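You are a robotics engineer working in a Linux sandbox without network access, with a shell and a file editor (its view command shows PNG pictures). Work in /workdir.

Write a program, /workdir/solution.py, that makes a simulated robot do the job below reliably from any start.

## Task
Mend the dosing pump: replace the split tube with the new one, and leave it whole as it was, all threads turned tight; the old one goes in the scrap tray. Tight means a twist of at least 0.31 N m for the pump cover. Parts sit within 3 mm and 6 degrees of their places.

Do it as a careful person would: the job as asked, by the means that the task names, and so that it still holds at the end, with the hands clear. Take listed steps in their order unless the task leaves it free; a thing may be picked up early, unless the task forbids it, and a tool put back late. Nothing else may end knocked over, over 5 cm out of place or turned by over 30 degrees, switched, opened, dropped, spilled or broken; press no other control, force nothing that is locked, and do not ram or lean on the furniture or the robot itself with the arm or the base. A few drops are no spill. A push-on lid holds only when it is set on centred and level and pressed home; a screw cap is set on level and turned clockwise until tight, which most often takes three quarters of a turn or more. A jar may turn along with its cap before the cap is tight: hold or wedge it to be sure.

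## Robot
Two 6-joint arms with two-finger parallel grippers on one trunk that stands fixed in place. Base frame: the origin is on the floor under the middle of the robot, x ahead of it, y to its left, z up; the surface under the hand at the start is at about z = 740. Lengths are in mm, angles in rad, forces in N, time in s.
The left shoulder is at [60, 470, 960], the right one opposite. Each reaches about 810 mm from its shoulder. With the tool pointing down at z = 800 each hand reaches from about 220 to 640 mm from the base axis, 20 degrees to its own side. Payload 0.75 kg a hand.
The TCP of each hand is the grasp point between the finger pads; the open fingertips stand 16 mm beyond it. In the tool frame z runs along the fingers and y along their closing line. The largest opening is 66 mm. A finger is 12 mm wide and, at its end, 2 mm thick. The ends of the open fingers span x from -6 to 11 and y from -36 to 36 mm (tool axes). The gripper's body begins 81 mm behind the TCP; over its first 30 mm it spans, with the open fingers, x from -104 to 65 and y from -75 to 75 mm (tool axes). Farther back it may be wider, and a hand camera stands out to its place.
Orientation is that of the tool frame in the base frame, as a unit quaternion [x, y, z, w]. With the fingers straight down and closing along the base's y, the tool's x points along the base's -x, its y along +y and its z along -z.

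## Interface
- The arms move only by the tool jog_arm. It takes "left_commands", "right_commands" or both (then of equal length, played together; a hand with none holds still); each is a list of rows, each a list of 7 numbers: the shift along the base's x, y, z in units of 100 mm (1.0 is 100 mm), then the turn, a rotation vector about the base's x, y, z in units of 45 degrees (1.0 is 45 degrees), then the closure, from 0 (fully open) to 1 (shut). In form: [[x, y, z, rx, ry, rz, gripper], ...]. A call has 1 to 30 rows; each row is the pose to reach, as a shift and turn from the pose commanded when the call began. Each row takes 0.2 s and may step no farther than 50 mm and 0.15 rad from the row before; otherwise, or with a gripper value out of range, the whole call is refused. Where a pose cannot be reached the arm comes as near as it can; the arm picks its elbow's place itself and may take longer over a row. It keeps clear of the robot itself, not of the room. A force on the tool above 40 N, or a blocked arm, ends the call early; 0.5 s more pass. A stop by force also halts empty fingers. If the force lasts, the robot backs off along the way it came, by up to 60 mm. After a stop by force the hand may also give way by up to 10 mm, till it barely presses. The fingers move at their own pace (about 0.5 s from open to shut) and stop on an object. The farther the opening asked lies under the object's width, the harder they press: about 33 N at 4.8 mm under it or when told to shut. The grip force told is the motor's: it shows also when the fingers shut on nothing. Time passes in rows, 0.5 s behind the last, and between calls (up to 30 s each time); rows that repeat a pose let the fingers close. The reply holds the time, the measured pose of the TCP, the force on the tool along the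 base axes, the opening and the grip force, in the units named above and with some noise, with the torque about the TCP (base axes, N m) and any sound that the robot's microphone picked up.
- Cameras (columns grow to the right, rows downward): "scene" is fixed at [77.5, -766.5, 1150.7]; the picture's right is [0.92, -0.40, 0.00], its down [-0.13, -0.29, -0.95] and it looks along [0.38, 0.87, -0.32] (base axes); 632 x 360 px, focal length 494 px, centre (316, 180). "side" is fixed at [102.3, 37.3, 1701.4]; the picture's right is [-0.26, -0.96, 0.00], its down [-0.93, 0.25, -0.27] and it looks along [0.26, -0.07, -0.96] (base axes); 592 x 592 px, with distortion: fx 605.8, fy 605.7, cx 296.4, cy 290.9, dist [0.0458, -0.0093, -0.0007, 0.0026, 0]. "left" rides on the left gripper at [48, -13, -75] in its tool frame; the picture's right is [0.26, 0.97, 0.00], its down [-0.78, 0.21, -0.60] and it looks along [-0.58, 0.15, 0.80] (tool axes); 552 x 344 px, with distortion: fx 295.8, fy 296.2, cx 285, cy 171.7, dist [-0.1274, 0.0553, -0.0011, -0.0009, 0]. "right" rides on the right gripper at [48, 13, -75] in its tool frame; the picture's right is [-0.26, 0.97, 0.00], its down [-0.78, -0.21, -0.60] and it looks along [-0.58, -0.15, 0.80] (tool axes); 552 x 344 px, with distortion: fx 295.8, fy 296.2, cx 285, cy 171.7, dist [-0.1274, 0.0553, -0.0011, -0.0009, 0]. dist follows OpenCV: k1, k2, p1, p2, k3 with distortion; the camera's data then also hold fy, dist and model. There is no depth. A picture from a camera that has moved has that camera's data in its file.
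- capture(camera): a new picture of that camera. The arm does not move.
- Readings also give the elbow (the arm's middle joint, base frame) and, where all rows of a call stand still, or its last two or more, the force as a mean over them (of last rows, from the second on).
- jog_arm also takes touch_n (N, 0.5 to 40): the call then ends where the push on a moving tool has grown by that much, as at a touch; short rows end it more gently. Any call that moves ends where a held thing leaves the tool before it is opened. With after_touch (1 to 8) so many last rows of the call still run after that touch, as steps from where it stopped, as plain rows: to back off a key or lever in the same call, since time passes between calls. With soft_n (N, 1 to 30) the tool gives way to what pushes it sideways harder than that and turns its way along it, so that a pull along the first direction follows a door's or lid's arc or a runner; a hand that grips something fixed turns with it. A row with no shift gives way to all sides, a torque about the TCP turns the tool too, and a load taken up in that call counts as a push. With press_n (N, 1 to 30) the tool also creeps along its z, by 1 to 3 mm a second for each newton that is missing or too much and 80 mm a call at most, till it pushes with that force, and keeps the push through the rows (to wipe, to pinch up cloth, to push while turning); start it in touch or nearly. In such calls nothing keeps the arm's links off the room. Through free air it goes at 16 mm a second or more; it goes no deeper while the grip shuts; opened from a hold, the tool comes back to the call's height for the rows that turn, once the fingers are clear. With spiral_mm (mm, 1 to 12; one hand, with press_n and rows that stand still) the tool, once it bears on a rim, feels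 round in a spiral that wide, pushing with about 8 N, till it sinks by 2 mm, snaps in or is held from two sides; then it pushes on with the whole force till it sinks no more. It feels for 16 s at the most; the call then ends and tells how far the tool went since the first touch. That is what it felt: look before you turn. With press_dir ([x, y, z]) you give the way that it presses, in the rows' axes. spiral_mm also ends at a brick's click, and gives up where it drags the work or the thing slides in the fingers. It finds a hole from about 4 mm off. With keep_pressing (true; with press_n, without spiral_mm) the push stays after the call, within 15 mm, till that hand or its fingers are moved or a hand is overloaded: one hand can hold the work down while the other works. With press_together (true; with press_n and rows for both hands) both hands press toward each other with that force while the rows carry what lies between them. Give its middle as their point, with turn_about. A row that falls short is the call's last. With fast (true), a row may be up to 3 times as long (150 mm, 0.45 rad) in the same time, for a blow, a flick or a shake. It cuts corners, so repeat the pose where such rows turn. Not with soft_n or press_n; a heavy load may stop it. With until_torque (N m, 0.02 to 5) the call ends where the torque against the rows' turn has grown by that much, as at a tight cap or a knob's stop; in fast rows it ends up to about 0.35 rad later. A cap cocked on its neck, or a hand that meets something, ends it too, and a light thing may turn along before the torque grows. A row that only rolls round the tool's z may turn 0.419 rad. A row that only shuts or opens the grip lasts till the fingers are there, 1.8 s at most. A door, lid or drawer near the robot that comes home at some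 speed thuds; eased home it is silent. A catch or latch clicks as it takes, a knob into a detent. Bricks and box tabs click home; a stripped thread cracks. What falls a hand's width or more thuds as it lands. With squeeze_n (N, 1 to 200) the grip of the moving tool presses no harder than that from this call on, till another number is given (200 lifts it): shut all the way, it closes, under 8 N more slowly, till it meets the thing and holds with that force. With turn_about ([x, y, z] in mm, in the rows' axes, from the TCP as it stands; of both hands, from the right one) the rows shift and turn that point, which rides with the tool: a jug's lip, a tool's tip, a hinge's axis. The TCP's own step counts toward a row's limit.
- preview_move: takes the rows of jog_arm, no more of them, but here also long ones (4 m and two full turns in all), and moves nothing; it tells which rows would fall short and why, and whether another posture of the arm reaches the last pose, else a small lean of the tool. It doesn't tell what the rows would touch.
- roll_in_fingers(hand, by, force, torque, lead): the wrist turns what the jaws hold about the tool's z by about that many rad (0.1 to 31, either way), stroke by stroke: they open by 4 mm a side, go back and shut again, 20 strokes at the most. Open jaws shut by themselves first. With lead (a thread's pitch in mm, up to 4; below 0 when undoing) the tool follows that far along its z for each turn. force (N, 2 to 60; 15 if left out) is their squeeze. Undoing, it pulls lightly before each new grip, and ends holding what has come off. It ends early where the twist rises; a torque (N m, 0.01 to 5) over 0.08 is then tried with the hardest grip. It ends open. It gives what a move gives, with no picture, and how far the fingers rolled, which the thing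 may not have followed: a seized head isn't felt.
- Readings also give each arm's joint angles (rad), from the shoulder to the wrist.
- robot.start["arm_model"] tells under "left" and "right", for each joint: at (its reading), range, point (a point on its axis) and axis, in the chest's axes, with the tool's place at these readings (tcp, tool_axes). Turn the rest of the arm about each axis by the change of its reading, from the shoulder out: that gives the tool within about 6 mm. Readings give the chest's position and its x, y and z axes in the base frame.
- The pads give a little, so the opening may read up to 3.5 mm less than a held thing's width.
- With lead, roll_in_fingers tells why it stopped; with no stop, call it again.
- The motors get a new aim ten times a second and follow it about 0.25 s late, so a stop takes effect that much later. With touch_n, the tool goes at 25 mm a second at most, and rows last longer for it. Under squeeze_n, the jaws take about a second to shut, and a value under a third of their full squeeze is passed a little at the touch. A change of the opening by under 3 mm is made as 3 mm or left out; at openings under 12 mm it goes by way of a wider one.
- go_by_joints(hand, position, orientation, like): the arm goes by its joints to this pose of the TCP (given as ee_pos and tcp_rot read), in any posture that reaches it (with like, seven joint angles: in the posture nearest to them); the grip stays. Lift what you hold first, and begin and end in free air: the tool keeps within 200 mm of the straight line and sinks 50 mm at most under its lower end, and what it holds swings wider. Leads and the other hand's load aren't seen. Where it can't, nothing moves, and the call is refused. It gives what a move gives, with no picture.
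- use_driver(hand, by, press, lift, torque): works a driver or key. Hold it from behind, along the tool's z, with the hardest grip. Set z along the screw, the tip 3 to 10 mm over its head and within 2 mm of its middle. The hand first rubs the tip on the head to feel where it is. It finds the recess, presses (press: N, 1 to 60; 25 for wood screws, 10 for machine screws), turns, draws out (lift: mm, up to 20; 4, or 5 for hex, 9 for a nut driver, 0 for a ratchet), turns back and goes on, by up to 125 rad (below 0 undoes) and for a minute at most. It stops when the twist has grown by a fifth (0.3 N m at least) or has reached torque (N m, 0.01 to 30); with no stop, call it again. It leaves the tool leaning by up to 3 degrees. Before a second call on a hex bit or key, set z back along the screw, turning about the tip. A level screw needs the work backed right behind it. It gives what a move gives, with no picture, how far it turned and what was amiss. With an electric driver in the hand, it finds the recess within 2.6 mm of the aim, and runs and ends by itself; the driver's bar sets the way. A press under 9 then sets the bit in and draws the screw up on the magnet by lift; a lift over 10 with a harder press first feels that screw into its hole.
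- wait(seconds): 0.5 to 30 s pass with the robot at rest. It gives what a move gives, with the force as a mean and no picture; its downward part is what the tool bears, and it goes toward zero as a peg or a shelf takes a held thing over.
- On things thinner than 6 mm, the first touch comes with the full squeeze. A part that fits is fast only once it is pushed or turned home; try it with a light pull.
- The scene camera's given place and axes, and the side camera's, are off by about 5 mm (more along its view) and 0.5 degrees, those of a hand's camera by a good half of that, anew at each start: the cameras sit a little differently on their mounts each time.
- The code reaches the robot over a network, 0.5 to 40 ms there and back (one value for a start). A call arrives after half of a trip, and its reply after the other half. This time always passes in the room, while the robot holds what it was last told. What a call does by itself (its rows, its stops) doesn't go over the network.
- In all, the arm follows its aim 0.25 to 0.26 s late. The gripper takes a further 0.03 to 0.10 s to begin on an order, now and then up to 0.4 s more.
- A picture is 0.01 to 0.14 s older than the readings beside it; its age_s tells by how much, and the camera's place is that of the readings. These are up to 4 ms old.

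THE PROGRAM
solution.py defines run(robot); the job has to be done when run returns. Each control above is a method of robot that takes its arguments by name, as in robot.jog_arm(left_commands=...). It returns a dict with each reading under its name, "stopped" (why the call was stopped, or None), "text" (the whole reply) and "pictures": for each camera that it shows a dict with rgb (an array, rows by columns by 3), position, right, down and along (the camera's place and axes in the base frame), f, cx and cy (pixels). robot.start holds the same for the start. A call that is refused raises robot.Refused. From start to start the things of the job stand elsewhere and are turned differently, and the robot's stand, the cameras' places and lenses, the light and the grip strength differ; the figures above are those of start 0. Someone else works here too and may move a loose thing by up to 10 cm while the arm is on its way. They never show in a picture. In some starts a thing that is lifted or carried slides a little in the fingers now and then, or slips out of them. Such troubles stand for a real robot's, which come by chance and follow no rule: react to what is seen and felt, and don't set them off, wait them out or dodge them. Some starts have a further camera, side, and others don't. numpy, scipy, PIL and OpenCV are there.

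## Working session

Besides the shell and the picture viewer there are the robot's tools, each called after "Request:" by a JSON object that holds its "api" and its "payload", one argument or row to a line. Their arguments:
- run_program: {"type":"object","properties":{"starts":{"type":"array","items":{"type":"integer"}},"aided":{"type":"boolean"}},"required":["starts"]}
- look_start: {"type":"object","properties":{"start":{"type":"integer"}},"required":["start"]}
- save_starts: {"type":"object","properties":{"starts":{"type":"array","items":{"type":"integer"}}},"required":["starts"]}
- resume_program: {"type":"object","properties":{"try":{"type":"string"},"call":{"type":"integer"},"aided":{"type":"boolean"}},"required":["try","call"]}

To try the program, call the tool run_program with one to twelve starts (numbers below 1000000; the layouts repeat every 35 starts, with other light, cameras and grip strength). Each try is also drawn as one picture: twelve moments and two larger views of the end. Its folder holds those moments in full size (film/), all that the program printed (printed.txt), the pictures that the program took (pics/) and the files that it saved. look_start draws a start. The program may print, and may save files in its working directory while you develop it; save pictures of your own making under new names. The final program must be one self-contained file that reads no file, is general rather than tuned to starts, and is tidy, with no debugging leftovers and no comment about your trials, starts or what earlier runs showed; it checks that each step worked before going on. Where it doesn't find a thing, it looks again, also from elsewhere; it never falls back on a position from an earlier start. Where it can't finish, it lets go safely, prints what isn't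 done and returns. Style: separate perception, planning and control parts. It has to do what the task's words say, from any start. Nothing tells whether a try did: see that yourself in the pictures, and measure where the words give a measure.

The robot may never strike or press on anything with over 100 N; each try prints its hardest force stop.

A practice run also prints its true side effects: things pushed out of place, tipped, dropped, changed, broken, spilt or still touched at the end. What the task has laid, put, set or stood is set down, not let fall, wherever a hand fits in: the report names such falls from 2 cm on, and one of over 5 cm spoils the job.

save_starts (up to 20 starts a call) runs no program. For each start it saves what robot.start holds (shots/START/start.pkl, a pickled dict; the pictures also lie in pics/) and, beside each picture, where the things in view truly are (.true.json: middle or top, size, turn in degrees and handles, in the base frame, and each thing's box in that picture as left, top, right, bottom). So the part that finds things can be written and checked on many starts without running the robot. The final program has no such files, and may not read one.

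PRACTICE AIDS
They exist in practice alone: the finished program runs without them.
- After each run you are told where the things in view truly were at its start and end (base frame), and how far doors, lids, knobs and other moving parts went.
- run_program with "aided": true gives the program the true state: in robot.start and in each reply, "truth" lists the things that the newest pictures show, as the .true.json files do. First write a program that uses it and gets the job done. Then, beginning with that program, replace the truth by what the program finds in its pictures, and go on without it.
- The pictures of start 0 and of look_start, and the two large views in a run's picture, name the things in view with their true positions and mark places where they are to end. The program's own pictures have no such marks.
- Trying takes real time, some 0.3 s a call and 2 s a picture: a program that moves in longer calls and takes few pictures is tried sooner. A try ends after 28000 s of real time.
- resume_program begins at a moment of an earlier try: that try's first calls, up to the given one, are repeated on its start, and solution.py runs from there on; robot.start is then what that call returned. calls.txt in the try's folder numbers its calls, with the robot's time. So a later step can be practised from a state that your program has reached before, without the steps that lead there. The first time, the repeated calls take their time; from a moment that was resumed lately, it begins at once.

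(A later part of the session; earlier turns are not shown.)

```bash
cd /workdir && wc -l src/*.py && cat src/5_job.py
```

```text
  200 src/0_geometry.py
  109 src/1_models.py
  407 src/2_perception.py
  246 src/3_planning.py
  226 src/4_control.py
  492 src/5_job.py
 1680 total


# =============================================================================
# The job
# =============================================================================

LOOKOUT = pose((25, 0, -65))    # from a grip back to where the camera sees the whole part
HOVER = pose((0, 0, -24))       # from a grip back to where the fingers are just clear
FARTHER = pose((40, 0, -90))    # from a view back to a wider one
SEATING_FORCE = {NEW_TUBE: 12, ROTOR: 10, COVER: 6}
PINCH_FORCE = 25                # N to push the rotor's rollers past the tube
TWIST = 0.45                    # N m beyond the wrist's friction; tight is 0.31


class Job:
    def __init__(self, robot):
        link = Link(robot)
        self.arms = [Arm(link, side) for side in ("left", "right")]
        self.scene = Scene()
        self.arm = None
        self.choices = {}
        self.wound = THREAD_TURN    # how far the cover is screwed on

    # ---- getting about

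    def rest(self, arm):
        if arm.pose[2, 3] < 930:
            arm.rise(950 - arm.pose[2, 3])
        arm.travel(aim((300, arm.kinematics.outward * 350, 1030)))

    def use(self, arm):
        """Makes an arm the working one; the other keeps out of its way."""
        if arm is not self.arm:
            self.rest(next(other for other in self.arms if other is not arm))
            self.arm = arm
        if not arm.load:
            arm.open()

    def arms_by_reach(self, part):
        """Both arms, first the one that is nearer to a part."""
        above = aim(self.scene.poses[part][:3, 3])
        return sorted(self.arms, key=lambda arm: arm.kinematics.span(above) - 12 * (arm is self.arm))

    def move(self, goal):
        for corner in (plan_carry if self.arm.load else plan_transit)(self.arm, self.scene, goal):
            self.arm.travel(corner)

    # ---- looking

    def look(self):
        """A picture from the working hand; what it holds is measured anew in it."""
        arm, picture = self.arm, self.arm.look()
        if arm.load:
            self.scene.put(arm.load, arm.pose @ arm.load_pose)
            self.scene.refine_held(picture, arm.load, arm.pose)
            arm.load_pose = inverse(arm.pose) @ self.scene.poses[arm.load]
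        return picture

    def locate(self, part, near=None):
        """Looks over the table from one place after another till a part is found."""
        near = self.scene.poses[part][:3, 3] if near is None else near
        for arm, view in plan_views([self.arm] if self.arm and self.arm.load else self.arms, near)[:12]:
            self.use(arm)
            self.move(view)
            if self.scene.find(self.look(), part):
                return
        raise Setback(f"the {part.name} is not to be seen")

    def look_from(self, view, part):
        """Brings the camera to a pose in a part's frame and measures the part from there."""
        arm = self.arm
        for _ in range(4):
            before = self.scene.poses[part]
            self.use(arm)
            self.move(before @ view)
            picture = self.look()
            if not self.scene.find(picture, part):
                self.move(before @ view @ FARTHER)
                if not self.scene.find(self.look(), part):
                    self.locate(part)
            elif length(apply(before, part.middle) - apply(self.scene.poses[part], part.middle)) < 25:
                return picture
        raise Setback(f"the {part.name} does not stay in view")

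    def view_pump(self, view):
        """Measures the pump from a pose in its frame, and levels the working arm by it."""
        picture = self.look_from(view, PUMP)
        correction = self.arm.level(self.scene.poses[PUMP], PUMP_Z)
        self.scene.put(PUMP, correction @ self.scene.poses[PUMP])
        picture.camera = correction @ picture.camera
        return picture

    def view_scrap_tray(self):
        """Measures the scrap tray from where all of it is in view; a part of it would fit in several ways."""
        scene = self.scene
        for _ in range(4):
            before = scene.poses[SCRAP_TRAY][:3, 3]
            self.use(self.arm)
            self.move(aim((before[0] - 120, before[1] - 30 * self.arm.kinematics.outward, 1000)))
            if not scene.accept(SCRAP_TRAY, scene.fits_anywhere(self.look(), SCRAP_TRAY)):
                self.locate(SCRAP_TRAY)
            elif length(scene.poses[SCRAP_TRAY][:3, 3] - before) < 25:
                return
        raise Setback("the scrap tray does not stay in view")

    def view_room(self, arm):
        """Maps the free table on an arm's side, and looks out for the tall pack there."""
        scene, outward = self.scene, arm.kinematics.outward
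        self.use(arm)
        for ahead, aside in ((-125, 360), (-165, 280)):
            self.move(aim((scene.poses[SCRAP_TRAY][0, 3] + ahead, scene.poses[PUMP][1, 3] + aside * outward, 1040)))
            picture = self.look()
            scene.accept(PACK, scene.fits_anywhere(picture, PACK))
        return scene.room(picture)

    def offset_in_pump(self, part):
        """Looks at a part and at the pump below it; returns the part's pose in the pump's frame."""
        picture = self.look()
        if not (self.scene.refine_pump(picture) if self.arm.load else self.scene.find(picture, PUMP)):
            raise Setback("the pump is not where it was")
        if not (part is self.arm.load or self.scene.find(picture, part)):
            raise Setback(f"the {part.name} is not where it was")
        return self.scene.in_pump(part)

    def view_cover(self, direction):
        """Measures the cover on the pump from above the grip for a turn, and how far it has truly turned."""
        scene, expected = self.scene, self.scene.in_pump(COVER)
        self.use(self.arms_by_reach(PUMP)[0])
        grip = plan_wing_grip(self.arm, scene.poses[COVER], direction)
        picture = self.view_pump(inverse(scene.poses[PUMP]) @ grip @ LOOKOUT)
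        if not scene.find_cover_on_pump(picture, THREAD_START * np.clip(1 - self.wound / THREAD_TURN, 0, 1)):
            raise Setback("the cover is not on the pump")
        self.wound -= wrap(yaw_of(scene.in_pump(COVER)) - yaw_of(expected))

    # ---- handling

    def grasp(self, part, hold):
        """Closes the last few centimetres on a part and grips it."""
        arm, poses = self.arm, self.scene.poses
        arm.open(part.opening)
        hover = poses[part] @ hold @ HOVER
        arm.settle(hover, 2.0, tries=3)
        if length(arm.pose[:3, 3] - hover[:3, 3]) > 15:
            raise Setback(f"the hand is held off the {part.name}")
        if not self.scene.refine(self.look(), part):
            raise Setback(f"the {part.name} is not where it was")
        arm.settle(poses[part] @ hold, 1.0, tries=4)
        if not arm.close_on(part, poses[part]):
            raise Setback(f"the fingers missed the {part.name}")

    def choose_hold(self, part, target):
        """Picks the arm and the hold for a part; with no target the working arm stays."""
        arms = [self.arm] if target is None else self.arms
        choice = self.choices[part] = plan_hold(arms, self.scene, part, target, self.choices.get(part))
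        self.scene.put(part, self.scene.poses[part] @ lifted(0, choice.half_turn))
        self.use(choice.arm)
        return choice.hold

    def take(self, part, target=None):
        """Grips a part in a way that suits its target."""
        scene = self.scene
        for _ in range(4):
            hold = self.choose_hold(part, target)
            before = scene.poses[part]
            if part in scene.mounted:
                picture = self.view_pump(scene.in_pump(part) @ hold @ LOOKOUT)
                scene.unmount(part)
                if not scene.find(picture, part):
                    continue
            else:
                self.look_from(hold @ LOOKOUT, part)
            change = inverse(before) @ scene.poses[part]
            if length(change[:3, 3]) < 25 and length(rotvec(change)) < 0.2:
                return self.grasp(part, hold)
        raise Setback(f"the {part.name} keeps moving")

    def release(self):
        arm = self.arm
        self.scene.put(arm.load, arm.pose @ arm.load_pose)
        arm.open(arm.load.opening)
        arm.rise(30)

    def set_down(self, target):
        """Sets the held part down by touch; tells whether its place was free."""
        arm = self.arm
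        height = arm.tool_for(target)[2, 3]
        arm.go(arm.tool_for(moved(target, (0, 0, 27))))
        arm.lower(height)
        if arm.pose[2, 3] > height + 14:
            return False
        self.release()
        return True

    def put_aside(self, part, room, spare=0.0):
        for _ in range(3):
            place = plan_spot(self.arm, self.scene, room, part.radius, spare)
            if place is None:
                break
            room = np.minimum(room, length(TABLE_GRID - place) - part.radius)
            target = plan_parking(self.arm, self.scene, part, place)
            self.move(self.arm.tool_for(moved(target, (0, 0, 50))))
            self.look()
            if self.set_down(target):
                return
        raise Setback(f"there is no place for the {part.name}")

    def shed(self, tube):
        """The rollers pinch the tube, so it rises with the rotor.

        Just clear of the shaft the rotor is tipped and twisted; the ring then holds the tube back, and it drops.
        """
        arm, scene = self.arm, self.scene
        scene.unmount(tube)
        sense = np.sign(arm.rolled)
        arm.settle(self.tool_at(lifted(23)), 1.2, tries=3)
        for attempt in range(4):
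            tipped = pose((0, 0, 23), turn((0.13 + 0.03 * attempt, 0, 0)))
            arm.settle(self.tool_at(tipped), 1.5, tries=2)
            for angle in (0.55 * sense, -0.3 * sense, 0):
                arm.go(arm.kinematics.within_reach(self.tool_at(tipped @ lifted(0, angle))))
            if not scene.hangs_on_rotor(self.look(), tube):
                return arm.go(moved(arm.pose, (0, 0, 20)))
        raise Setback(f"the {tube.name} sticks to the rotor")

    def tool_at(self, offset):
        """The tool's pose that brings the held part to a pose in the pump's frame."""
        return self.arm.tool_for(self.scene.poses[PUMP] @ offset)

    def lower_into_pump(self, part):
        """Lines the held part up over its place and lowers it; starts again where it catches."""
        arm = self.arm
        self.move(self.tool_at(lifted(48)))
        self.offset_in_pump(part)
        arm.settle(self.tool_at(lifted(35)), 1.5, tries=2)
        self.offset_in_pump(part)
        for _ in range(5):
            gate, *way = plan_way_in(part, inverse(arm.load_pose))
            for _ in range(3):
                arm.settle(self.tool_at(gate), 0.7, tries=4)
                if fits(part, inverse(gate) @ self.offset_in_pump(part), 3, slack=1):
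                    break
            for offset in way:
                arm.go(self.tool_at(offset))
                if arm.push > FRICTION and arm.pose[2, 3] > self.tool_at(offset)[2, 3] + 9:
                    break
            else:
                arm.press(SEATING_FORCE[part])
            if part is COVER:
                arm.assume_load_level()
            if sits(part, self.offset_in_pump(part)):
                return
        raise Setback(f"the {part.name} does not go into its place")

    def work_rotor_home(self):
        """The rollers bind on the tube in the last millimetres, so the rotor is rocked under a growing push."""
        for force in (SEATING_FORCE[ROTOR], PINCH_FORCE):
            self.arm.press(force)
            self.arm.wiggle(self.scene.poses[PUMP][:3, 3])

    def centre_in_place(self, part):
        """Shifts and turns the held part within the play that it has in its place."""
        for _ in range(2):
            offset, pump = self.offset_in_pump(part), self.scene.poses[PUMP]
            if is_centred(offset, 1.3, 2.0):
                return
            error = upright(offset[:3, 3] * (1, 1, 0), yaw_of(offset))
            self.arm.go(pump @ inverse(pump @ error) @ self.arm.pose)

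    def install(self, part):
        """Puts a part in its place, and takes it again if letting go has shifted it."""
        scene = self.scene
        scene.unmount(part)
        for _ in range(3):
            if self.arm.load is not part:
                self.view_pump(self.choose_hold(part, scene.poses[PUMP]) @ LOOKOUT)
                self.take(part, scene.poses[PUMP])
            if not (scene.is_on_pump(part) and sits(part, self.offset_in_pump(part))):
                self.lower_into_pump(part)
            if part is ROTOR:
                self.work_rotor_home()
            self.arm.relax()
            if part is not COVER:
                self.centre_in_place(part)
            hold = inverse(self.arm.load_pose)
            self.release()
            self.arm.open()
            self.arm.travel(scene.poses[part] @ hold @ LOOKOUT)
            offset = self.offset_in_pump(part)
            if not sits(part, offset, doubt=1.2):
                raise Setback(f"the {part.name} does not sit in its place")
            if part is COVER or is_centred(offset, 2.0, 3.5) and offset[2, 3] < 3.5:
                break
        scene.mounted.append(part)

    def grip_wing(self, direction):
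        """Grips the cover for a turn (1: to undo); returns how far the wrist can then go."""
        arm, cover = self.arm, self.scene.poses[COVER]
        self.grasp(COVER, inverse(cover) @ plan_wing_grip(arm, cover, direction))
        return ROLL_LIMIT + direction * arm.rolled

    def turn_cover(self, angle, **options):
        """Turns the gripped cover under a light push; tells whether the turn was stopped."""
        arm, start = self.arm, self.arm.rolled
        arm.send([moved(arm.command, (0, 0, -4))])
        stopped = arm.roll(angle, PITCH, **options)
        self.wound += arm.rolled - start
        arm.assume_load_level()
        return bool(stopped)

    def lift_cover(self):
        """Tries the gripped cover with a light pull; tells whether it came off."""
        arm, low = self.arm, self.arm.pose
        self.scene.unmount(COVER)
        for _ in range(3):
            if arm.pose[2, 3] < low[2, 3] + 14 and arm.push > -1.5 * FRICTION:
                arm.go(arm.kinematics.within_reach(moved(low, (0, 0, 20))))
        self.wound = max(self.wound, 1.0)
        if self.offset_in_pump(COVER)[2, 3] > THREAD_START + 6:
            self.wound = 0.0
            return True
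        arm.settle(low, 2.0, tries=3)
        return False

    def unscrew_cover(self):
        """Undoes the cover, and ends with it in the fingers."""
        for _ in range(7):
            self.view_cover(1)
            angle = plan_undo_stroke(self.wound, self.grip_wing(1))
            limit = 1.2 if self.wound > 0.9 * THREAD_TURN else 0.4
            jammed = angle > 0 and self.turn_cover(angle, until_torque=limit)
            self.arm.relax()
            if (jammed or self.wound < 0.2) and self.lift_cover():
                return
            self.release()
        raise Setback("the cover does not come off")

    def pull_tight(self, friction):
        """Builds up the twist in small steps; tells whether the cover stands it without turning on."""
        firm = 0
        for _ in range(14):
            self.arm.roll(-0.018, rest=2)
            twist = self.arm.twist - friction
            firm += twist > 0.8 * TWIST
            if twist > TWIST or firm == 4:
                return True
        return False

    # ---- the steps

    def survey(self):
        poses = self.scene.poses
        self.locate(PUMP, near=np.array([430, 0]))
        for arm in sorted(self.arms, key=lambda arm: arm is not self.arm):
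            self.use(arm)
            x, y, _ = poses[PUMP][:3, 3]
            self.view_pump(inverse(poses[PUMP]) @ aim((x - 70, y + 95 * arm.kinematics.outward, 980)))
        self.locate(SCRAP_TRAY, near=apply(poses[PUMP], (150, -30, 0)))
        self.view_scrap_tray()
        self.locate(NEW_TUBE, near=apply(poses[PUMP], (-150, -30, 0)))

    def remove_cover(self):
        room = self.view_room(self.arms_by_reach(COVER)[0])
        if self.scene.is_on_pump(COVER):
            self.unscrew_cover()
        else:
            self.take(COVER)
        self.put_aside(COVER, room, spare=ROTOR.radius)

    def remove_rotor(self, tube=OLD_TUBE):
        for arm in self.arms_by_reach(ROTOR):
            room = self.view_room(arm)
            if plan_spot(arm, self.scene, room, ROTOR.radius + 4) is not None:
                break
        self.take(ROTOR)
        if self.scene.is_on_pump(ROTOR):
            self.shed(tube)
        self.put_aside(ROTOR, room)

    def scrap_old_tube(self):
        poses = self.scene.poses

        def target():
            return facing(poses[SCRAP_TRAY], poses[OLD_TUBE]) @ pose((0, 29, 4))

        self.choose_hold(OLD_TUBE, target())
        self.view_scrap_tray()
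        self.take(OLD_TUBE, target())
        self.arm.go(moved(self.arm.pose, (0, 0, 30)))
        self.look_from(inverse(poses[SCRAP_TRAY]) @ self.arm.tool_for(moved(target(), (0, 0, 110))), SCRAP_TRAY)
        self.arm.travel(self.arm.tool_for(moved(target(), (0, 0, 45))))
        if not self.set_down(target()):
            raise Setback("the split tube does not go into the scrap tray")
        picture = self.look_from(inverse(poses[SCRAP_TRAY]) @ moved(self.arm.pose, (0, 0, 80)), SCRAP_TRAY)
        if not (self.scene.find(picture, OLD_TUBE) and self.scene.is_scrapped(OLD_TUBE)):
            raise Setback("the split tube does not lie in the scrap tray")

    def fit_rotor(self):
        """Fits the rotor; where that has dislodged the tube, both are done again."""
        if NEW_TUBE not in self.scene.mounted:
            if self.scene.is_on_pump(ROTOR):
                self.remove_rotor(NEW_TUBE)
            self.install(NEW_TUBE)
        self.install(ROTOR)
        self.scene.unmount(NEW_TUBE)
        if not (self.scene.refine(self.look(), NEW_TUBE) and sits(NEW_TUBE, self.scene.in_pump(NEW_TUBE), doubt=4)):
            raise Setback("the new tube has left its place")
        self.scene.mounted.append(NEW_TUBE)

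    def close_cover(self):
        if COVER not in self.scene.mounted:
            if self.scene.is_on_pump(COVER):
                self.unscrew_cover()
            self.wound = 0.0
            self.install(COVER)
        tight = False
        for _ in range(6):
            self.view_cover(-1)
            self.arm.roll(-0.1, rest=2)
            friction = np.clip(self.arm.twist, 0.05, 0.3)
            tight = self.turn_cover(-self.grip_wing(-1), step=0.08, until_torque=0.3) and self.pull_tight(friction)
            self.arm.relax()
            self.release()
            if tight or self.wound > 1.6 * THREAD_TURN:
                break
        if not (tight and self.wound > 0.6 * THREAD_TURN):
            self.scene.unmount(COVER)
            self.wound = min(self.wound, THREAD_TURN)
            raise Setback("the cover does not run on its thread")

    # ---- running

    def let_go(self):
        """Frees the working hand without letting anything fall."""
        arm = self.arm
        if arm and arm.load:
            arm.relax()
            arm.lower(TABLE_Z + arm.load.handle[2] - arm.load.foot)
            self.release()
        elif arm:
            arm.open(min(max(arm.opening, 34), FULL_OPENING))
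            arm.rise(30)

    def attempt(self, step):
        for _ in range(4):
            try:
                step()
                return True
            except Setback as setback:
                print(f"Setback: {setback}.")
                if isinstance(setback, Slip):
                    self.scene.put(setback.part, setback.last_pose)
                try:
                    self.let_go()
                except Setback as further:
                    print(f"Setback: {further}.")
        return False

    def run(self):
        steps = [("find the parts", self.survey),
                 ("take the cover off", self.remove_cover),
                 ("take the rotor out", self.remove_rotor),
                 ("put the split tube in the scrap tray", self.scrap_old_tube),
                 ("fit the new tube", lambda: self.install(NEW_TUBE)),
                 ("fit the rotor", self.fit_rotor),
                 ("screw the cover on tight", self.close_cover)]
        while steps and self.attempt(steps[0][1]):
            print(f"Done: {steps.pop(0)[0]}.")
        for name, _ in steps:
            print(f"Not done: {name}.")
        if self.arm:
            self.attempt(lambda: self.rest(self.arm))


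def fits(part, offset, height, slack):
    """Whether a part's pose in the pump's frame is centred, level and no higher than given."""
    aside = max(length(offset[:2, 3]), abs(apply(offset, part.handle * (1, 1, 0))[0]))
    return aside < slack and offset[2, 3] < height and tilt_of(offset) < np.radians(1.5 * slack)


def sits(part, offset, doubt=0.0):
    """Whether a part is seen down in its place; the cover lies loose on its thread, the rotor on its shaft."""
    height, slack = {NEW_TUBE: (3.2, 2.4), ROTOR: (7.0, 4.0), COVER: (THREAD_START + 2.4, 2.4)}[part]
    return fits(part, offset, height + doubt, slack + doubt / 2)


def is_centred(offset, aside, degrees):
    """Whether a part that sits in its place is near the middle of its play."""
    return length(offset[:2, 3]) < aside and abs(yaw_of(offset)) < np.radians(degrees)


def run(robot):
    Job(robot).run()
```

```bash
cd /workdir && cat src/4_control.py
```

```text
# =============================================================================
# Control
# =============================================================================

# How far a joint's command can lead the joint before its friction gives way.
PLAY = np.array([3.5, 12.5, 7.5, 1.5, 1.5, 5.0]) / 1000
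STIFFNESS = 1.7         # N for each mm that the command lies below the hand
FRICTION = 8.0          # N: an upward force beyond this is more than the joints' friction
ROWS_PER_CALL = 26


class Link:
    """The robot and its latest readings."""

    def __init__(self, robot):
        self.robot, self.readings = robot, dict(robot.start)

    def call(self, name, **arguments):
        try:
            reply = getattr(self.robot, name)(**arguments)
        except self.robot.Refused as refusal:
            raise Setback(f"the robot refused a call ({refusal})") from refusal
        self.readings.update(reply)
        return reply


class Arm:
    """One arm with its gripper and camera.

    The joints sag and stick, so moves are planned on the joints' commands with both allowed for.
    """

    def __init__(self, link, side):
        self.link, self.side = link, side
        self.kinematics = Kinematics(link.readings, side)
        self.reading_errors = np.zeros(6)
        self.closure = 0.0
        self.load = self.load_pose = None
        self.assume_command(np.zeros(6))
        data = link.readings["pictures"][side]
        axes = Rotation.from_matrix(np.transpose([data["right"], data["down"], data["along"]]))
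        nominal = inverse(self.pose) @ pose(data["position"], axes.as_matrix())
        self.mount = calibrate_mount(data, nominal, self.opening)

    # ---- readings

    def reading(self, name):
        return self.link.readings[f"{self.side}_{name}"]

    @property
    def joints(self):
        return np.array(self.reading("joint angles"))[self.kinematics.used]

    @property
    def opening(self):
        return self.reading("width")

    @property
    def pose(self):
        read = pose(self.reading("ee_pos"), Rotation.from_quat(self.reading("tcp_rot")).as_matrix())
        forward = self.kinematics.forward
        return forward(self.joints + self.reading_errors) @ inverse(forward(self.joints)) @ read

    @property
    def rolled(self):
        return self.kinematics.roll_of(self.joints)

    @property
    def push(self):
        """The force with which the hand bears down, friction included."""
        return self.reading("ft_force")[2]

    @property
    def twist(self):
        """The torque against a clockwise roll, friction included."""
        return -self.pose[:3, 2] @ self.reading("moment")

    def look(self):
        data = self.link.call("capture", camera=self.side)["pictures"][self.side]
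        tool = inverse(self.mount)
        fingers = placed_fingers(BLADES, tool, self.opening) + placed_fingers(KNUCKLES, tool, self.opening)
        return Picture(data, self.pose @ self.mount, fingers)

    def level(self, seen, height):
        """Corrects the joints' readings by a thing that stands level at a known height.

        Returns what that does to the poses seen from here.
        """
        before = self.pose
        _, axes, points = self.kinematics.chain(self.joints + self.reading_errors)
        jacobian = np.c_[axes[:, :2], np.cross(axes, seen[:3, 3] - points)[:, 2]].T
        error = np.r_[-lean_and_yaw(seen)[0][:2], height - seen[2, 3]] + jacobian @ self.reading_errors
        gain = np.square((0, 0.01, 0.01, 0.03, 0.03, 0))[:, None] * jacobian.T
        noise = np.diag(np.square((0.002, 0.002, 1.5)))
        self.reading_errors = gain @ np.linalg.solve(jacobian @ gain + noise, error)
        return self.pose @ inverse(before)

    # ---- commands

    def assume_command(self, slack):
        """Reckons the commanded pose from the readings and from how far the command leads each joint."""
        self.slack = slack
        self.command = self.kinematics.forward(self.joints + self.kinematics.sag(self.joints) + slack)

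    def commanded_joints(self):
        return self.kinematics.refine(self.command, self.joints)

    def strain(self):
        return self.commanded_joints() - self.joints - self.kinematics.sag(self.joints)

    def send(self, commands, rest=1, **options):
        """Plays commanded poses, the last one some rows longer; returns why it stopped early, if it did."""
        commands = commands + commands[-1:] * rest
        for first in range(0, len(commands), ROWS_PER_CALL):
            batch, strain = commands[first:first + ROWS_PER_CALL], self.strain()
            rows = [np.r_[(m[:3, 3] - self.command[:3, 3]) / 100, rotvec(m @ inverse(self.command)) / (np.pi / 4),
                          self.closure].tolist() for m in batch]
            stopped = self.link.call("jog_arm", **{f"{self.side}_commands": rows}, **options)["stopped"]
            if stopped:
                self.assume_command(np.zeros(6))
            else:
                self.command = batch[-1]
                self.slack = np.clip(self.slack + self.strain() - strain, -PLAY, PLAY)
            if self.load and self.opening < self.load.width / 2:
                lost, self.load = self.load, None
                raise Slip(lost, self.pose @ self.load_pose)
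            if stopped:
                return stopped
        return None

    def go(self, goal, **options):
        """One move to a pose, which ends within a few millimetres of it."""
        kinematics, joints = self.kinematics, self.joints
        actual = joints + self.reading_errors
        change = kinematics.solve(goal @ inverse(self.pose) @ kinematics.forward(actual), actual) - actual
        taut = self.commanded_joints() + np.where(np.abs(change) > 0.0009, np.sign(change) * PLAY - self.slack, 0)
        start = kinematics.forward(taut)
        end = kinematics.forward(taut + change + kinematics.sag(joints + change) - kinematics.sag(joints))
        return self.send([start] + kinematics.path(start, end), **options)

    def travel(self, goal):
        """A move through free air."""
        if length(goal[:3, 3] - self.pose[:3, 3]) + 80 * length(rotvec(goal @ inverse(self.pose))) < 5:
            return
        stopped = self.go(self.kinematics.within_reach(goal))
        self.assume_command(self.slack)
        if stopped:
            raise Setback(f"the {self.side} arm was {stopped}")

    def rise(self, height):
        self.travel(moved(self.pose, (0, 0, height)))

    def settle(self, goal, tolerance, tries=5):
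        """Repeats the move till the readings agree with the goal, or the hand bears on something."""
        goal = self.kinematics.within_reach(goal)
        for _ in range(tries):
            shift, angle = goal[:3, 3] - self.pose[:3, 3], rotvec(goal @ inverse(self.pose))
            if max(length(shift[:2]), abs(shift[2]) / 2, 80 * length(angle)) < tolerance:
                return
            if self.go(goal):
                raise Setback(f"the {self.side} hand met something")
            if self.push > 1.5 * FRICTION:
                return self.relax()

    def press(self, force):
        """Bears down with about a force."""
        for _ in range(4):
            if self.push > force - 3 or self.send([moved(self.command, (0, 0, (self.push - force) / STIFFNESS))]):
                return

    def relax(self):
        """Stops pressing on whatever the hand bears on."""
        for _ in range(3):
            if self.push > FRICTION / 2:
                self.send([moved(self.command, (0, 0, self.push / STIFFNESS))])

    def wiggle(self, centre):
        """Rocks and twists the tool about a point, which frees a held thing that binds."""
        self.send([pivoted(self.command, (0.05 * np.cos(t), 0.05 * np.sin(t), 0.07 * np.sin(1.5 * t)), centre)
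                   for t in np.linspace(0, 4 * np.pi, 19)] + [self.command])

    def lower(self, height):
        """Goes straight down till it bears on something, which is expected with the TCP at a height.

        The joints' friction can feel like a touch, so an early one counts only if the hand is held up.
        """
        for _ in range(6):
            before = self.pose[2, 3]
            self.go(moved(self.pose, (0, 0, -7)))
            if self.pose[2, 3] > before - 2.5:
                self.relax()
                break
            depths = np.arange(5, max(self.pose[2, 3] - height + 30, 10), 5)
            self.send([moved(self.command, (0, 0, -depth)) for depth in depths], touch_n=6)
            if self.pose[2, 3] < height + 7:
                break

    def roll(self, angle, pitch=0.0, step=0.14, **options):
        """Turns the tool about its own axis, counter-clockwise from above, along a thread of that pitch."""
        angles = np.linspace(0, angle, int(abs(angle) / step) + 2)[1:]
        return self.send([self.command @ lifted(-pitch * a / (2 * np.pi), -a) for a in angles], **options)

    def open(self, width=FULL_OPENING):
        self.load = None
        if abs(self.opening - width) > 2:
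            self.closure = 1 - width / FULL_OPENING
            self.send([self.command], rest=3)

    def close_on(self, part, part_pose):
        """Shuts the fingers; tells whether they hold the part."""
        self.closure = 1.0
        self.send([self.command], rest=4)
        if abs(self.opening - part.width) < 3:
            self.load, self.load_pose = part, part.clamped(inverse(self.pose) @ part_pose)
        return self.load is part

    def assume_load_level(self):
        """Pressed on something level, a held thing pivots in the fingers and lies flat."""
        load, closing = self.pose @ self.load_pose, self.pose[:3, 1]
        flat_load = pivoted(load, -closing * (lean_and_yaw(load)[0] @ closing), apply(load, self.load.middle))
        self.load_pose = inverse(self.pose) @ flat_load

    def tool_for(self, load_target):
        return load_target @ inverse(self.load_pose)
```

```bash
cd /workdir && cat src/3_planning.py; cat src/1_models.py
```

```text
# =============================================================================
# Planning
# =============================================================================

WRIST = 199.7           # from the TCP back to the middle of the wrist
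SPAN_LIMIT = 600.0      # from the shoulder to the wrist, with the elbow still bent
ROLL_LIMIT = 2.95

Choice = namedtuple("Choice", "arm hold half_turn")


def wrist_of(tool):
    return tool[:3, 3] - WRIST * tool[:3, 2]


class Kinematics:
    """The joints of one arm."""

    def __init__(self, start, side):
        model = start["arm_model"][side]
        self.used = [index for index, axis in enumerate(model["axis"]) if np.any(axis)]
        self.zero, self.ranges = np.array(model["at"])[self.used], np.array(model["range"])[self.used]
        self.points = np.array(model["point"])[self.used] + start["chest position"]
        self.axes = unit(np.array(model["axis"])[self.used])
        self.tool = pose(np.add(model["tcp"], start["chest position"]),
                         Rotation.from_matrix(np.transpose(model["tool_axes"])).as_matrix())
        self.shoulder = self.points[1]
        self.outward = np.sign(self.shoulder[1])

    def chain(self, joints):
        """The tool's pose, and each joint's axis with a point on it."""
        m, axes, points = np.eye(4), [], []
        for point, axis, rotation in zip(self.points, self.axes, turn(self.axes * (joints - self.zero)[:, None])):
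            axes.append(m[:3, :3] @ axis)
            points.append(apply(m, point))
            m = m @ pose(point - rotation @ point, rotation)
        return m @ self.tool, np.array(axes), np.array(points)

    def forward(self, joints):
        return self.chain(joints)[0]

    def refine(self, goal, joints):
        """The joint angles for a pose near that of the given ones."""
        for _ in range(40):
            tool, axes, points = self.chain(joints)
            error = np.r_[goal[:3, 3] - tool[:3, 3], WRIST * rotvec(goal @ inverse(tool))]
            jacobian = np.c_[np.cross(axes, tool[:3, 3] - points), WRIST * axes].T
            step = np.linalg.solve(jacobian.T @ jacobian + 2 * np.eye(6), jacobian.T @ error)
            joints = joints + step / max(1, np.abs(step).max() / 0.3)
            joints[2] = max(joints[2], 0.24)
            if np.abs(step).max() < 5e-5:
                break
        return joints

    def solve(self, goal, joints):
        for waypoint in self.path(self.forward(joints), goal, 200, 0.8):
            joints = self.refine(waypoint, joints)
        return joints

    def sag(self, joints):
        """How far the arm's weight bends each joint away from its command."""
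        tool, _, points = self.chain(joints)
        outward = unit((wrist_of(tool) - self.shoulder) * (1, 1, 0))
        to_tool, to_wrist = (tool[:3, 3] - points) @ outward, (wrist_of(tool) - points) @ outward
        return -1e-3 * ((0, 0.03, 0.018, 0, 0, 0) * to_wrist + (0, 0.01, 0.01, 0, 0.03, 0) * to_tool
                        + (0, 0, 0, 0, 2, 0))

    def lean_and_yaw(self, tool):
        """The tool's lean, and its yaw counted so that no path leads through the roll joint's stop."""
        lean, yaw = lean_and_yaw(tool @ pose(rotation=TOOL_DOWN))
        x, y, _ = wrist_of(tool) - self.shoulder
        heading = np.arctan2(y, x)
        return lean, heading + wrap(yaw - heading)

    def path(self, start, goal, step=30, angle=0.12):
        """Poses that lead the wrist along a straight line."""
        (lean, yaw), (last_lean, last_yaw) = self.lean_and_yaw(start), self.lean_and_yaw(goal)
        way, tipping = wrist_of(goal) - wrist_of(start), length(last_lean - lean)
        count = int(max((length(way) + WRIST * tipping) / step, (tipping + abs(last_yaw - yaw)) / angle)) + 1
        poses = []
        for t in np.linspace(0, 1, count + 1)[1:]:
            tool = aim((0, 0, 0), yaw + t * (last_yaw - yaw), lean + t * (last_lean - lean))
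            poses.append(moved(tool, wrist_of(start) + t * way - wrist_of(tool)))
        return poses

    def roll_of(self, joints):
        """The last joint's angle, counted clockwise from above."""
        return joints[5] * np.sign(self.axes[5] @ self.tool[:3, 2])

    def span(self, tool):
        return length(wrist_of(tool) - self.shoulder)

    def within_reach(self, tool):
        """The pose, leaning outward by as little as lets the arm reach it."""
        axis = unit(np.cross(tool[:3, 3] - self.shoulder, (0, 0, 1)))
        for _ in range(200):
            if self.span(tool) <= SPAN_LIMIT:
                break
            tool = pivoted(tool, 0.004 * axis, tool[:3, 3])
        return tool

    def allows(self, tool):
        tool = self.within_reach(tool)
        joints = self.solve(tool, self.zero)
        margin = np.minimum(joints - self.ranges[:, 0], self.ranges[:, 1] - joints)
        return margin.min() > 0.2 and length(self.forward(joints)[:3, 3] - tool[:3, 3]) < 1


def hand_clearance(scene, part, tool):
    """How near the opened hand comes to the table and to everything but the part."""
    points = apply(tool, hand_points(part.opening))
    return min([points[:, 2].min() - TABLE_Z] + [
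        other.shape.clearance(apply(inverse(m), points))
        for other, m in scene.poses.items() if other is not part and other not in scene.mounted])


def awkwardness(arm, scene, part, tool):
    """A cost for an arm that is stretched or folded, and for a hand that has no room."""
    span = arm.kinematics.span(moved(tool, (0, 0, 30)))
    crowding = max(2 - hand_clearance(scene, part, tool), 0)
    return (max(span - 550, 310 - span, 0) / 30) ** 2 + span / 2000 + 2 * crowding


def headroom(scene, load, points):
    """How far points could sink and still pass safely over the table and the parts under them."""
    room = points[:, 2].min() - (TABLE_Z + 40)
    for part, m in scene.poses.items():
        over = (np.abs(apply(inverse(m), points) - part.middle) < part.size / 2 + 25)[:, :2].all(1)
        if part is not load and over.any():
            room = min(room, points[over, 2].min() - (scene.top_of(part) + 18))
    return room


def plan_transit(arm, scene, goal):
    """The corners of an empty hand's way to a goal: up, over everything known, and down."""
    safe = max(map(scene.top_of, scene.poses), default=TABLE_Z) + 36
    return [at_height(m, safe) for m in (arm.pose, goal) if m[2, 3] < safe - 5] + [goal]


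def plan_carry(arm, scene, goal):
    """The corners of a held part's way to a goal. It keeps low, so that the part cannot fall far."""
    points = np.vstack([hand_points(arm.load.width), apply(arm.load_pose, arm.load.bulk)])
    steps = [arm.pose] + arm.kinematics.path(arm.pose, goal)
    lowest = [step[2, 3] - headroom(scene, arm.load, apply(step, points)) for step in steps]
    legs = np.maximum(lowest[:-1], lowest[1:]).clip(min(arm.pose[2, 3], goal[2, 3]))
    legs = np.minimum(np.maximum.accumulate(legs), np.maximum.accumulate(legs[::-1])[::-1])
    corners = []
    for _, stretch in groupby(range(len(legs)), key=lambda leg: (legs.max() - legs[leg]) // 25):
        stretch = list(stretch)
        corners += [at_height(steps[end], legs[stretch].max()) for end in (stretch[0], stretch[-1] + 1)]
    return corners + [goal]


def plan_hold(arms, scene, part, target=None, former=None):
    """The arm, and the tool's pose in the part's frame, that take a part where it is and bring it to a target.

    The tool may lean about its closing line to gain reach or room, best with the camera on the upper side.
    A twofold part may be taken for its half turn. A former choice stands unless another is clearly better.
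    """
    halves = (0, np.pi) if part.twofold and target is not None and not scene.is_on_pump(part) else (0,)
    options = []
    for arm, half, yaw, lean in product(arms, halves, part.grips, np.radians(np.arange(-25, 50, 5))):
        hold = aim(part.handle, yaw) @ pose(rotation=turn((0, lean, 0)))
        tools = [scene.poses[part] @ lifted(0, half) @ hold] + ([] if target is None else [target @ hold])
        if max(map(arm.kinematics.span, tools)) < SPAN_LIMIT + 15:
            cost = (lean / (0.35 if lean > 0 else 0.18)) ** 2 + sum(awkwardness(arm, scene, part, m) for m in tools)
            cost += half / 2
            cost -= former is not None and arm is former.arm and not half and np.allclose(hold, former.hold)
            options.append((cost, tools, Choice(arm, hold, half)))
    for _, tools, choice in sorted(options, key=lambda option: option[0]):
        if all(map(choice.arm.kinematics.allows, tools)):
            return choice
    raise Setback(f"no hand can move the {part.name}")


def plan_spot(arm, scene, room, radius, spare=0.0):
    """A free place on the near part of the table for a round thing, if possible leaving room for a spare radius."""
    span = length(table_grid(TABLE_Z + 40 + WRIST) - arm.kinematics.shoulder)
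    ahead = TABLE_GRID[..., 0] - scene.poses[SCRAP_TRAY][0, 3]
    allowed = (span > 250) & (span < 550) & (ahead > -112) & (ahead < 15) & (room > 15)
    places, room = TABLE_GRID[allowed][::3], room[allowed][::3]
    if not (room > radius - 6).any():
        return None
    left_over = np.minimum(room, length(places[:, None] - places) - radius).max(1) - spare
    margin = np.minimum(np.minimum(room - radius, np.maximum(left_over, 0)), 25)
    return places[np.argmax(margin - 0.03 * length(places - scene.poses[PUMP][:2, 3]) - 0.03 * ahead[allowed][::3])]


def plan_parking(arm, scene, part, place):
    """A held part's pose at a place, turned so that the hand keeps toward the robot and the pump."""
    options, grip = [], yaw_of(inverse(arm.load_pose) @ pose(rotation=TOOL_DOWN))
    for yaw in np.radians((0, 90, 180, 270)):
        target = upright((*place, TABLE_Z - part.foot), yaw - grip)
        tool = arm.tool_for(target)
        extent = (apply(tool, GRIPPER_BODY)[:, :2] * (1, arm.kinematics.outward)).max(0).sum()
        options.append((awkwardness(arm, scene, part, tool) + extent / 30 + 50 * (not arm.kinematics.allows(tool)), target))
    return min(options, key=lambda option: option[0])[1]


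def plan_way_in(part, hold):
    """The poses in the pump's frame that lead a part into its place; it is lined up at the first.

    The tube's block has little room between its guides. It goes in with one end low, slides
    against the guide on that side, and only then comes level. The cover's thread is a little
    short of a full turn, so it is set on slightly ahead.
    """
    if part is ROTOR:
        return [lifted(23), lifted(12), lifted(-4)]
    if part is COVER:
        return [lifted(10, -0.12), lifted(0, -0.12)]
    high = np.sign(hold[0, 0])
    tipped = pivoted(lifted(0, 0.03 * high), (0, -0.12 * high, 0), part.handle * (1, 1, 0))
    return [moved(tipped, (0, 0, 14)), moved(tipped, (0, 0, 5.5)), moved(tipped, (-6 * high, 0, 5.5)),
            pose((-4 * high, 0, -1)), lifted(-2)]


def plan_wing_grip(arm, cover, direction):
    """The tool's pose on the cover's wing that leaves the wrist the longest turn (1: to undo)."""
    tools = [arm.kinematics.within_reach(cover @ aim(COVER.handle, yaw)) for yaw in COVER.grips]
    rolls = [arm.kinematics.roll_of(arm.kinematics.solve(tool, arm.kinematics.zero)) for tool in tools]
    return tools[np.argmax([direction * roll if abs(roll) < ROLL_LIMIT else -np.inf for roll in rolls])]


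def plan_undo_stroke(wound, stroke):
    """How far to undo the cover in one grip, given how far it is wound on and how far the wrist goes.

    A loose cover that is let go catches its thread again and then jams if turned further back.
    So the last stroke leads from well inside the thread to beyond its end.
    """
    if wound < 0.2:
        return 0.0
    return wound + 0.6 if stroke > wound + 0.6 else min(stroke, wound - 1.2)


def plan_views(arms, near):
    """Arms and tool poses that look down on the table, those with the best view of a point first."""
    spots = [np.array(spot) for spot in product((230, 330, 430), range(-480, 481, 120))]
    spots.sort(key=lambda spot: length((spot + (90, 0) - near[:2]) * (1.5, 1)))
    views = []
    for x, y in spots:
        arm = min(arms, key=lambda arm: arm.kinematics.span(aim((x, y, 1000))))
        if 250 < arm.kinematics.span(aim((x, y, 1000))) - 60:
            views.append((arm, arm.kinematics.within_reach(aim((x, y, 1000)))))
    return views


# =============================================================================
# The parts and the hand
# =============================================================================
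# The pump's frame lies on top of its body, in the middle of the ring; the tube's
# block points along -y. A part that sits in its place has this same frame.

TABLE_Z, TRAY_Z, PUMP_Z = 740.0, 745.0, 807.0
PITCH, THREAD_TURN = 4.0, 2 * np.pi
THREAD_START = 4.0      # height of the cover when it lies loose on its thread
FULL_OPENING = 66.0

WHITE, GREY, BLACK, FINGER, BROWN, CREAM, YELLOW, BLUE, STEEL, RED = range(10)
COLOURS = np.array([(0.92, 0.92, 0.92), (0.56, 0.575, 0.61), (0.21, 0.215, 0.225), (0.11, 0.11, 0.11),
                    (0.5, 0.37, 0.26), (0.91, 0.885, 0.77), (0.82, 0.7, 0.27), (0.18, 0.33, 0.63),
                    (0.65, 0.68, 0.7), (0.83, 0.23, 0.2)])


class Part:
    """A thing of the job.

    foot: height of its underside in its own frame.
    twofold: whether it looks the same after a half turn.
    radius: how much room it takes on the table.
    blur: how far its edges may seem to lie off its outline (px).
    proof: the share of its outline that has to be found in a picture.
    handle, grips: where the fingers take it, and the hand's yaws there (degrees; at 0 they close along y).
    width, opening: its thickness there, and how far the fingers open for it.
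    """

    def __init__(self, name, solids, foot=0.0, twofold=False, radius=0.0, gloss=0.0, blur=0.6, proof=0.45,
                 handle=(0, 0, 0), grips=(0, 180), width=0.0, opening=FULL_OPENING):
        self.name, self.shape, self.foot, self.twofold = name, Shape(solids, gloss), foot, twofold
        self.radius, self.blur, self.proof = radius, blur, proof
        self.handle, self.grips, self.width, self.opening = np.array(handle, float), np.radians(grips), width, opening
        low, high = self.shape.points.min(0), self.shape.points.max(0)
        self.middle, self.size = (low + high) / 2, high - low
        self.bulk = np.vstack([self.shape.points, prism(radius, (foot,), 16)])

    def clamped(self, held):
        """Its pose in the tool's frame once the pads have centred it and lie flat on it."""
        face = max((held[:3, :3] @ turn((0, 0, yaw))[:, 1] for yaw in self.grips), key=lambda normal: normal[1])
        handle = apply(held, self.handle)
        return moved(pivoted(held, np.cross(face, (0, 1, 0)), handle), (0, -handle[1], 0))


def pump_solids():
    ring = curved_wall((37, 43.1), (0, 25.7), (-40.5, 220.5), 20)
    divider = box((-9.7, 9.7), (-42, -36.4), (0, 25.7))
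    guides = [box(x, (-82, -60.5), (0, 8)) for x in ((31.5, 35.8), (-35.8, -31.5))]
    return ([(GREY, box((-65, 65), (-87.5, 57.5), (-60, 0), 4.3)),
             (STEEL, box((-3.4, 3.4), (-3.4, 3.4), (18.5, 19)))]
            + [(BLACK, solid) for solid in ring + [divider] + guides])


def tube_solids(material):
    loop = [(29.7 * np.cos(a), 29.7 * np.sin(a)) for a in np.radians(np.linspace(-38.1, 218.1, 19))]
    path = np.array([(x, y, 5.4) for x, y in [(21, -64.5), (21, -26)] + loop + [(-21, -26), (-21, -64.5)]])
    block = box((-30, 30), (-79, -64.5), (0, 32.2), 2)
    return [(material, solid) for solid in [block] + hose(path, 5)]


def rotor_solids():
    pins = [(STEEL, prism(2.5, (18, 18.3), 12, (x, 0))) for x in (-18, 18)]
    return [(YELLOW, prism(31.8, (14.5, 18), 40)), (YELLOW, prism(10.7, (18, 36), 10))] + pins


def scrap_tray_solids():
    sides = [box(x, (-105, 105), (0, 30)) for x in ((-57.5, -54.5), (54.5, 57.5))]
    ends = [box((-57.5, 57.5), y, (0, 30)) for y in ((-105, -102), (102, 105))]
    return [(RED, solid) for solid in [box((-57.5, 57.5), (-105, 105), (0, 4))] + sides + ends]


PUMP = Part("pump", pump_solids(), foot=TRAY_Z - PUMP_Z)
SCRAP_TRAY = Part("scrap tray", scrap_tray_solids(), twofold=True)
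# The detergent pack stands tall beside the work and is known by its red top.
PACK = Part("pack", [(RED, box((-46, 46), (-59.5, 59.5), (-1, 0))), (WHITE, box((-54, 54), (-67, 67), (-165, -8)))],
            foot=-160, twofold=True, radius=110, proof=0.78)
OLD_TUBE = Part("split tube", tube_solids(BROWN), handle=(0, -71.75, 26), width=14, opening=34)
NEW_TUBE = Part("new tube", tube_solids(CREAM), handle=(0, -71.75, 26), width=14, opening=34)
# The rotor's knob has ten flats; the fingers take two of them.
ROTOR = Part("rotor", rotor_solids(), twofold=True, radius=32,
             handle=(0, 0, 37), grips=(-18, 18, 162, 198), width=20, opening=38)
# The cover is clear, so only its blue wing is modelled. Seen edge-on, the wing's sides mostly mirror the light.
WING = [(BLUE, box((-30, 30), (-5.6, 5.6), (43.5, 66), 2.4))]
MATT_WING = Shape(WING)
COVER = Part("cover", WING, foot=19, twofold=True, radius=48, gloss=0.14, blur=2.5, proof=0.68,
             handle=(0, 0, 63), width=11, opening=40)

# One finger in the tool's frame, measured from its pad.
BLADE = np.array([(-0.85, 0.06, 16.1), (9.1, 0.06, 16.1), (-0.85, 1.92, 16.1), (9.1, 1.92, 16.1),
                  (-21.05, 5.63, -40), (20.25, 13.6, -40), (-21.05, 25, -40), (20.25, 26.45, -40)])
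KNUCKLE = np.array([(x, y, z) for y in (9, 25) for x, z in
                    ((14, -30), (21, -37), (28, -45), (30, -52), (27, -60), (20, -72), (-10, -72), (-10, -36))]
                   + [(-25, 6, -42), (-25, 8, -72), (8, 5.5, -40)])
BLADES = {side: Shape([(FINGER, BLADE * (1, side, 1))]) for side in (1, -1)}
KNUCKLES = {side: Shape([(FINGER, KNUCKLE * (1, side, 1))]) for side in (1, -1)}
GRIPPER_BODY = np.array(list(product(np.linspace(-104, 65, 12), np.linspace(-75, 75, 11), (-81, -111))))


def placed_fingers(shapes, tool, opening):
    return [(shape, tool @ pose((0, side * opening / 2, 0))) for side, shape in shapes.items()]


def hand_points(opening):
    """Points on the fingers and on the gripper's body, in the tool's frame."""
    finger = np.vstack([np.linspace(BLADE[:4], BLADE[4:], 6).reshape(-1, 3), KNUCKLE]) + (0, opening / 2, 0)
    return np.vstack([finger, finger * (1, -1, 1), GRIPPER_BODY])
```

```bash
cd /workdir && cat lg.sh; ls exp; ls runs 2>/dev/null | tail -20; ls; cat build.sh; cat src/dev* 2>/dev/null | head -150
```

```text
#!/bin/bash
# lg.sh run [grep -v pattern]
grep -v "${2:-settle\|level\|   fit}" /workdir/runs/$1/dev.txt | sed 's/STOP stopped in row \([0-9]*\).*as much as was asked.*/STOP row \1/; s/-0\.0/0.0/g' | cut -c1-165
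cfg.json
e1.py
e2.py
e3.py
e4.py
e5.py
e6.py
head.py
p1.py
p2.py
p3.py
res.py
w1.py
w2.py
w3.py
x1.py
x2.py
x3.py
040_start34
040_start57
040_start70
040_start8
040_start85
040_start96
040_start98
040_start99
041_start108
041_start109
041_start113
041_start115
041_start116
041_start118
041_start121
041_start122
041_start123
041_start126
041_start137
041_start8
__pycache__
ba.py
ba2.py
ba3.py
ba4.py
build.sh
cand.pkl
cov.py
cov2.py
cov3.py
cov4.py
ctl.py
dbg.py
dev.py
ds.pkl
ds.py
e1.py
ed.py
ev.py
exp
f1.py
f2.py
f3.pkl
f3.py
f4.py
f5.py
f6.py
fing.py
fr.py
fr2.py
fz.py
kin.py
lay.py
lg.sh
models.py
mont.py
mounts.pkl
mv.py
pf.pkl
pf.py
pics
pm.py
pp.sh
prog.py
reach.py
rect.py
runs
shots
solution.py
src
st.py
start0
summ.py
t1.py
t2.py
t3.py
t4.py
tools.py
tq.py
tri.py
tri2.py
v
views.pkl
views2.pkl
vis.py
vis_old.py
zoom.py
#!/bin/bash
# ./build.sh final | dev | truth
cd /workdir; cat src/[0-9]_*.py > prog.py
case $1 in
 final) cp prog.py solution.py;;
 dev) ( cat prog.py; echo "TRUTH_FIND=False"; cat dev.py $2 ) > solution.py;;
 truth) ( cat prog.py; echo "TRUTH_FIND=True"; cat dev.py $2 ) > solution.py;;
esac
python3 -m py_compile solution.py && python3 -c "import solution"
```

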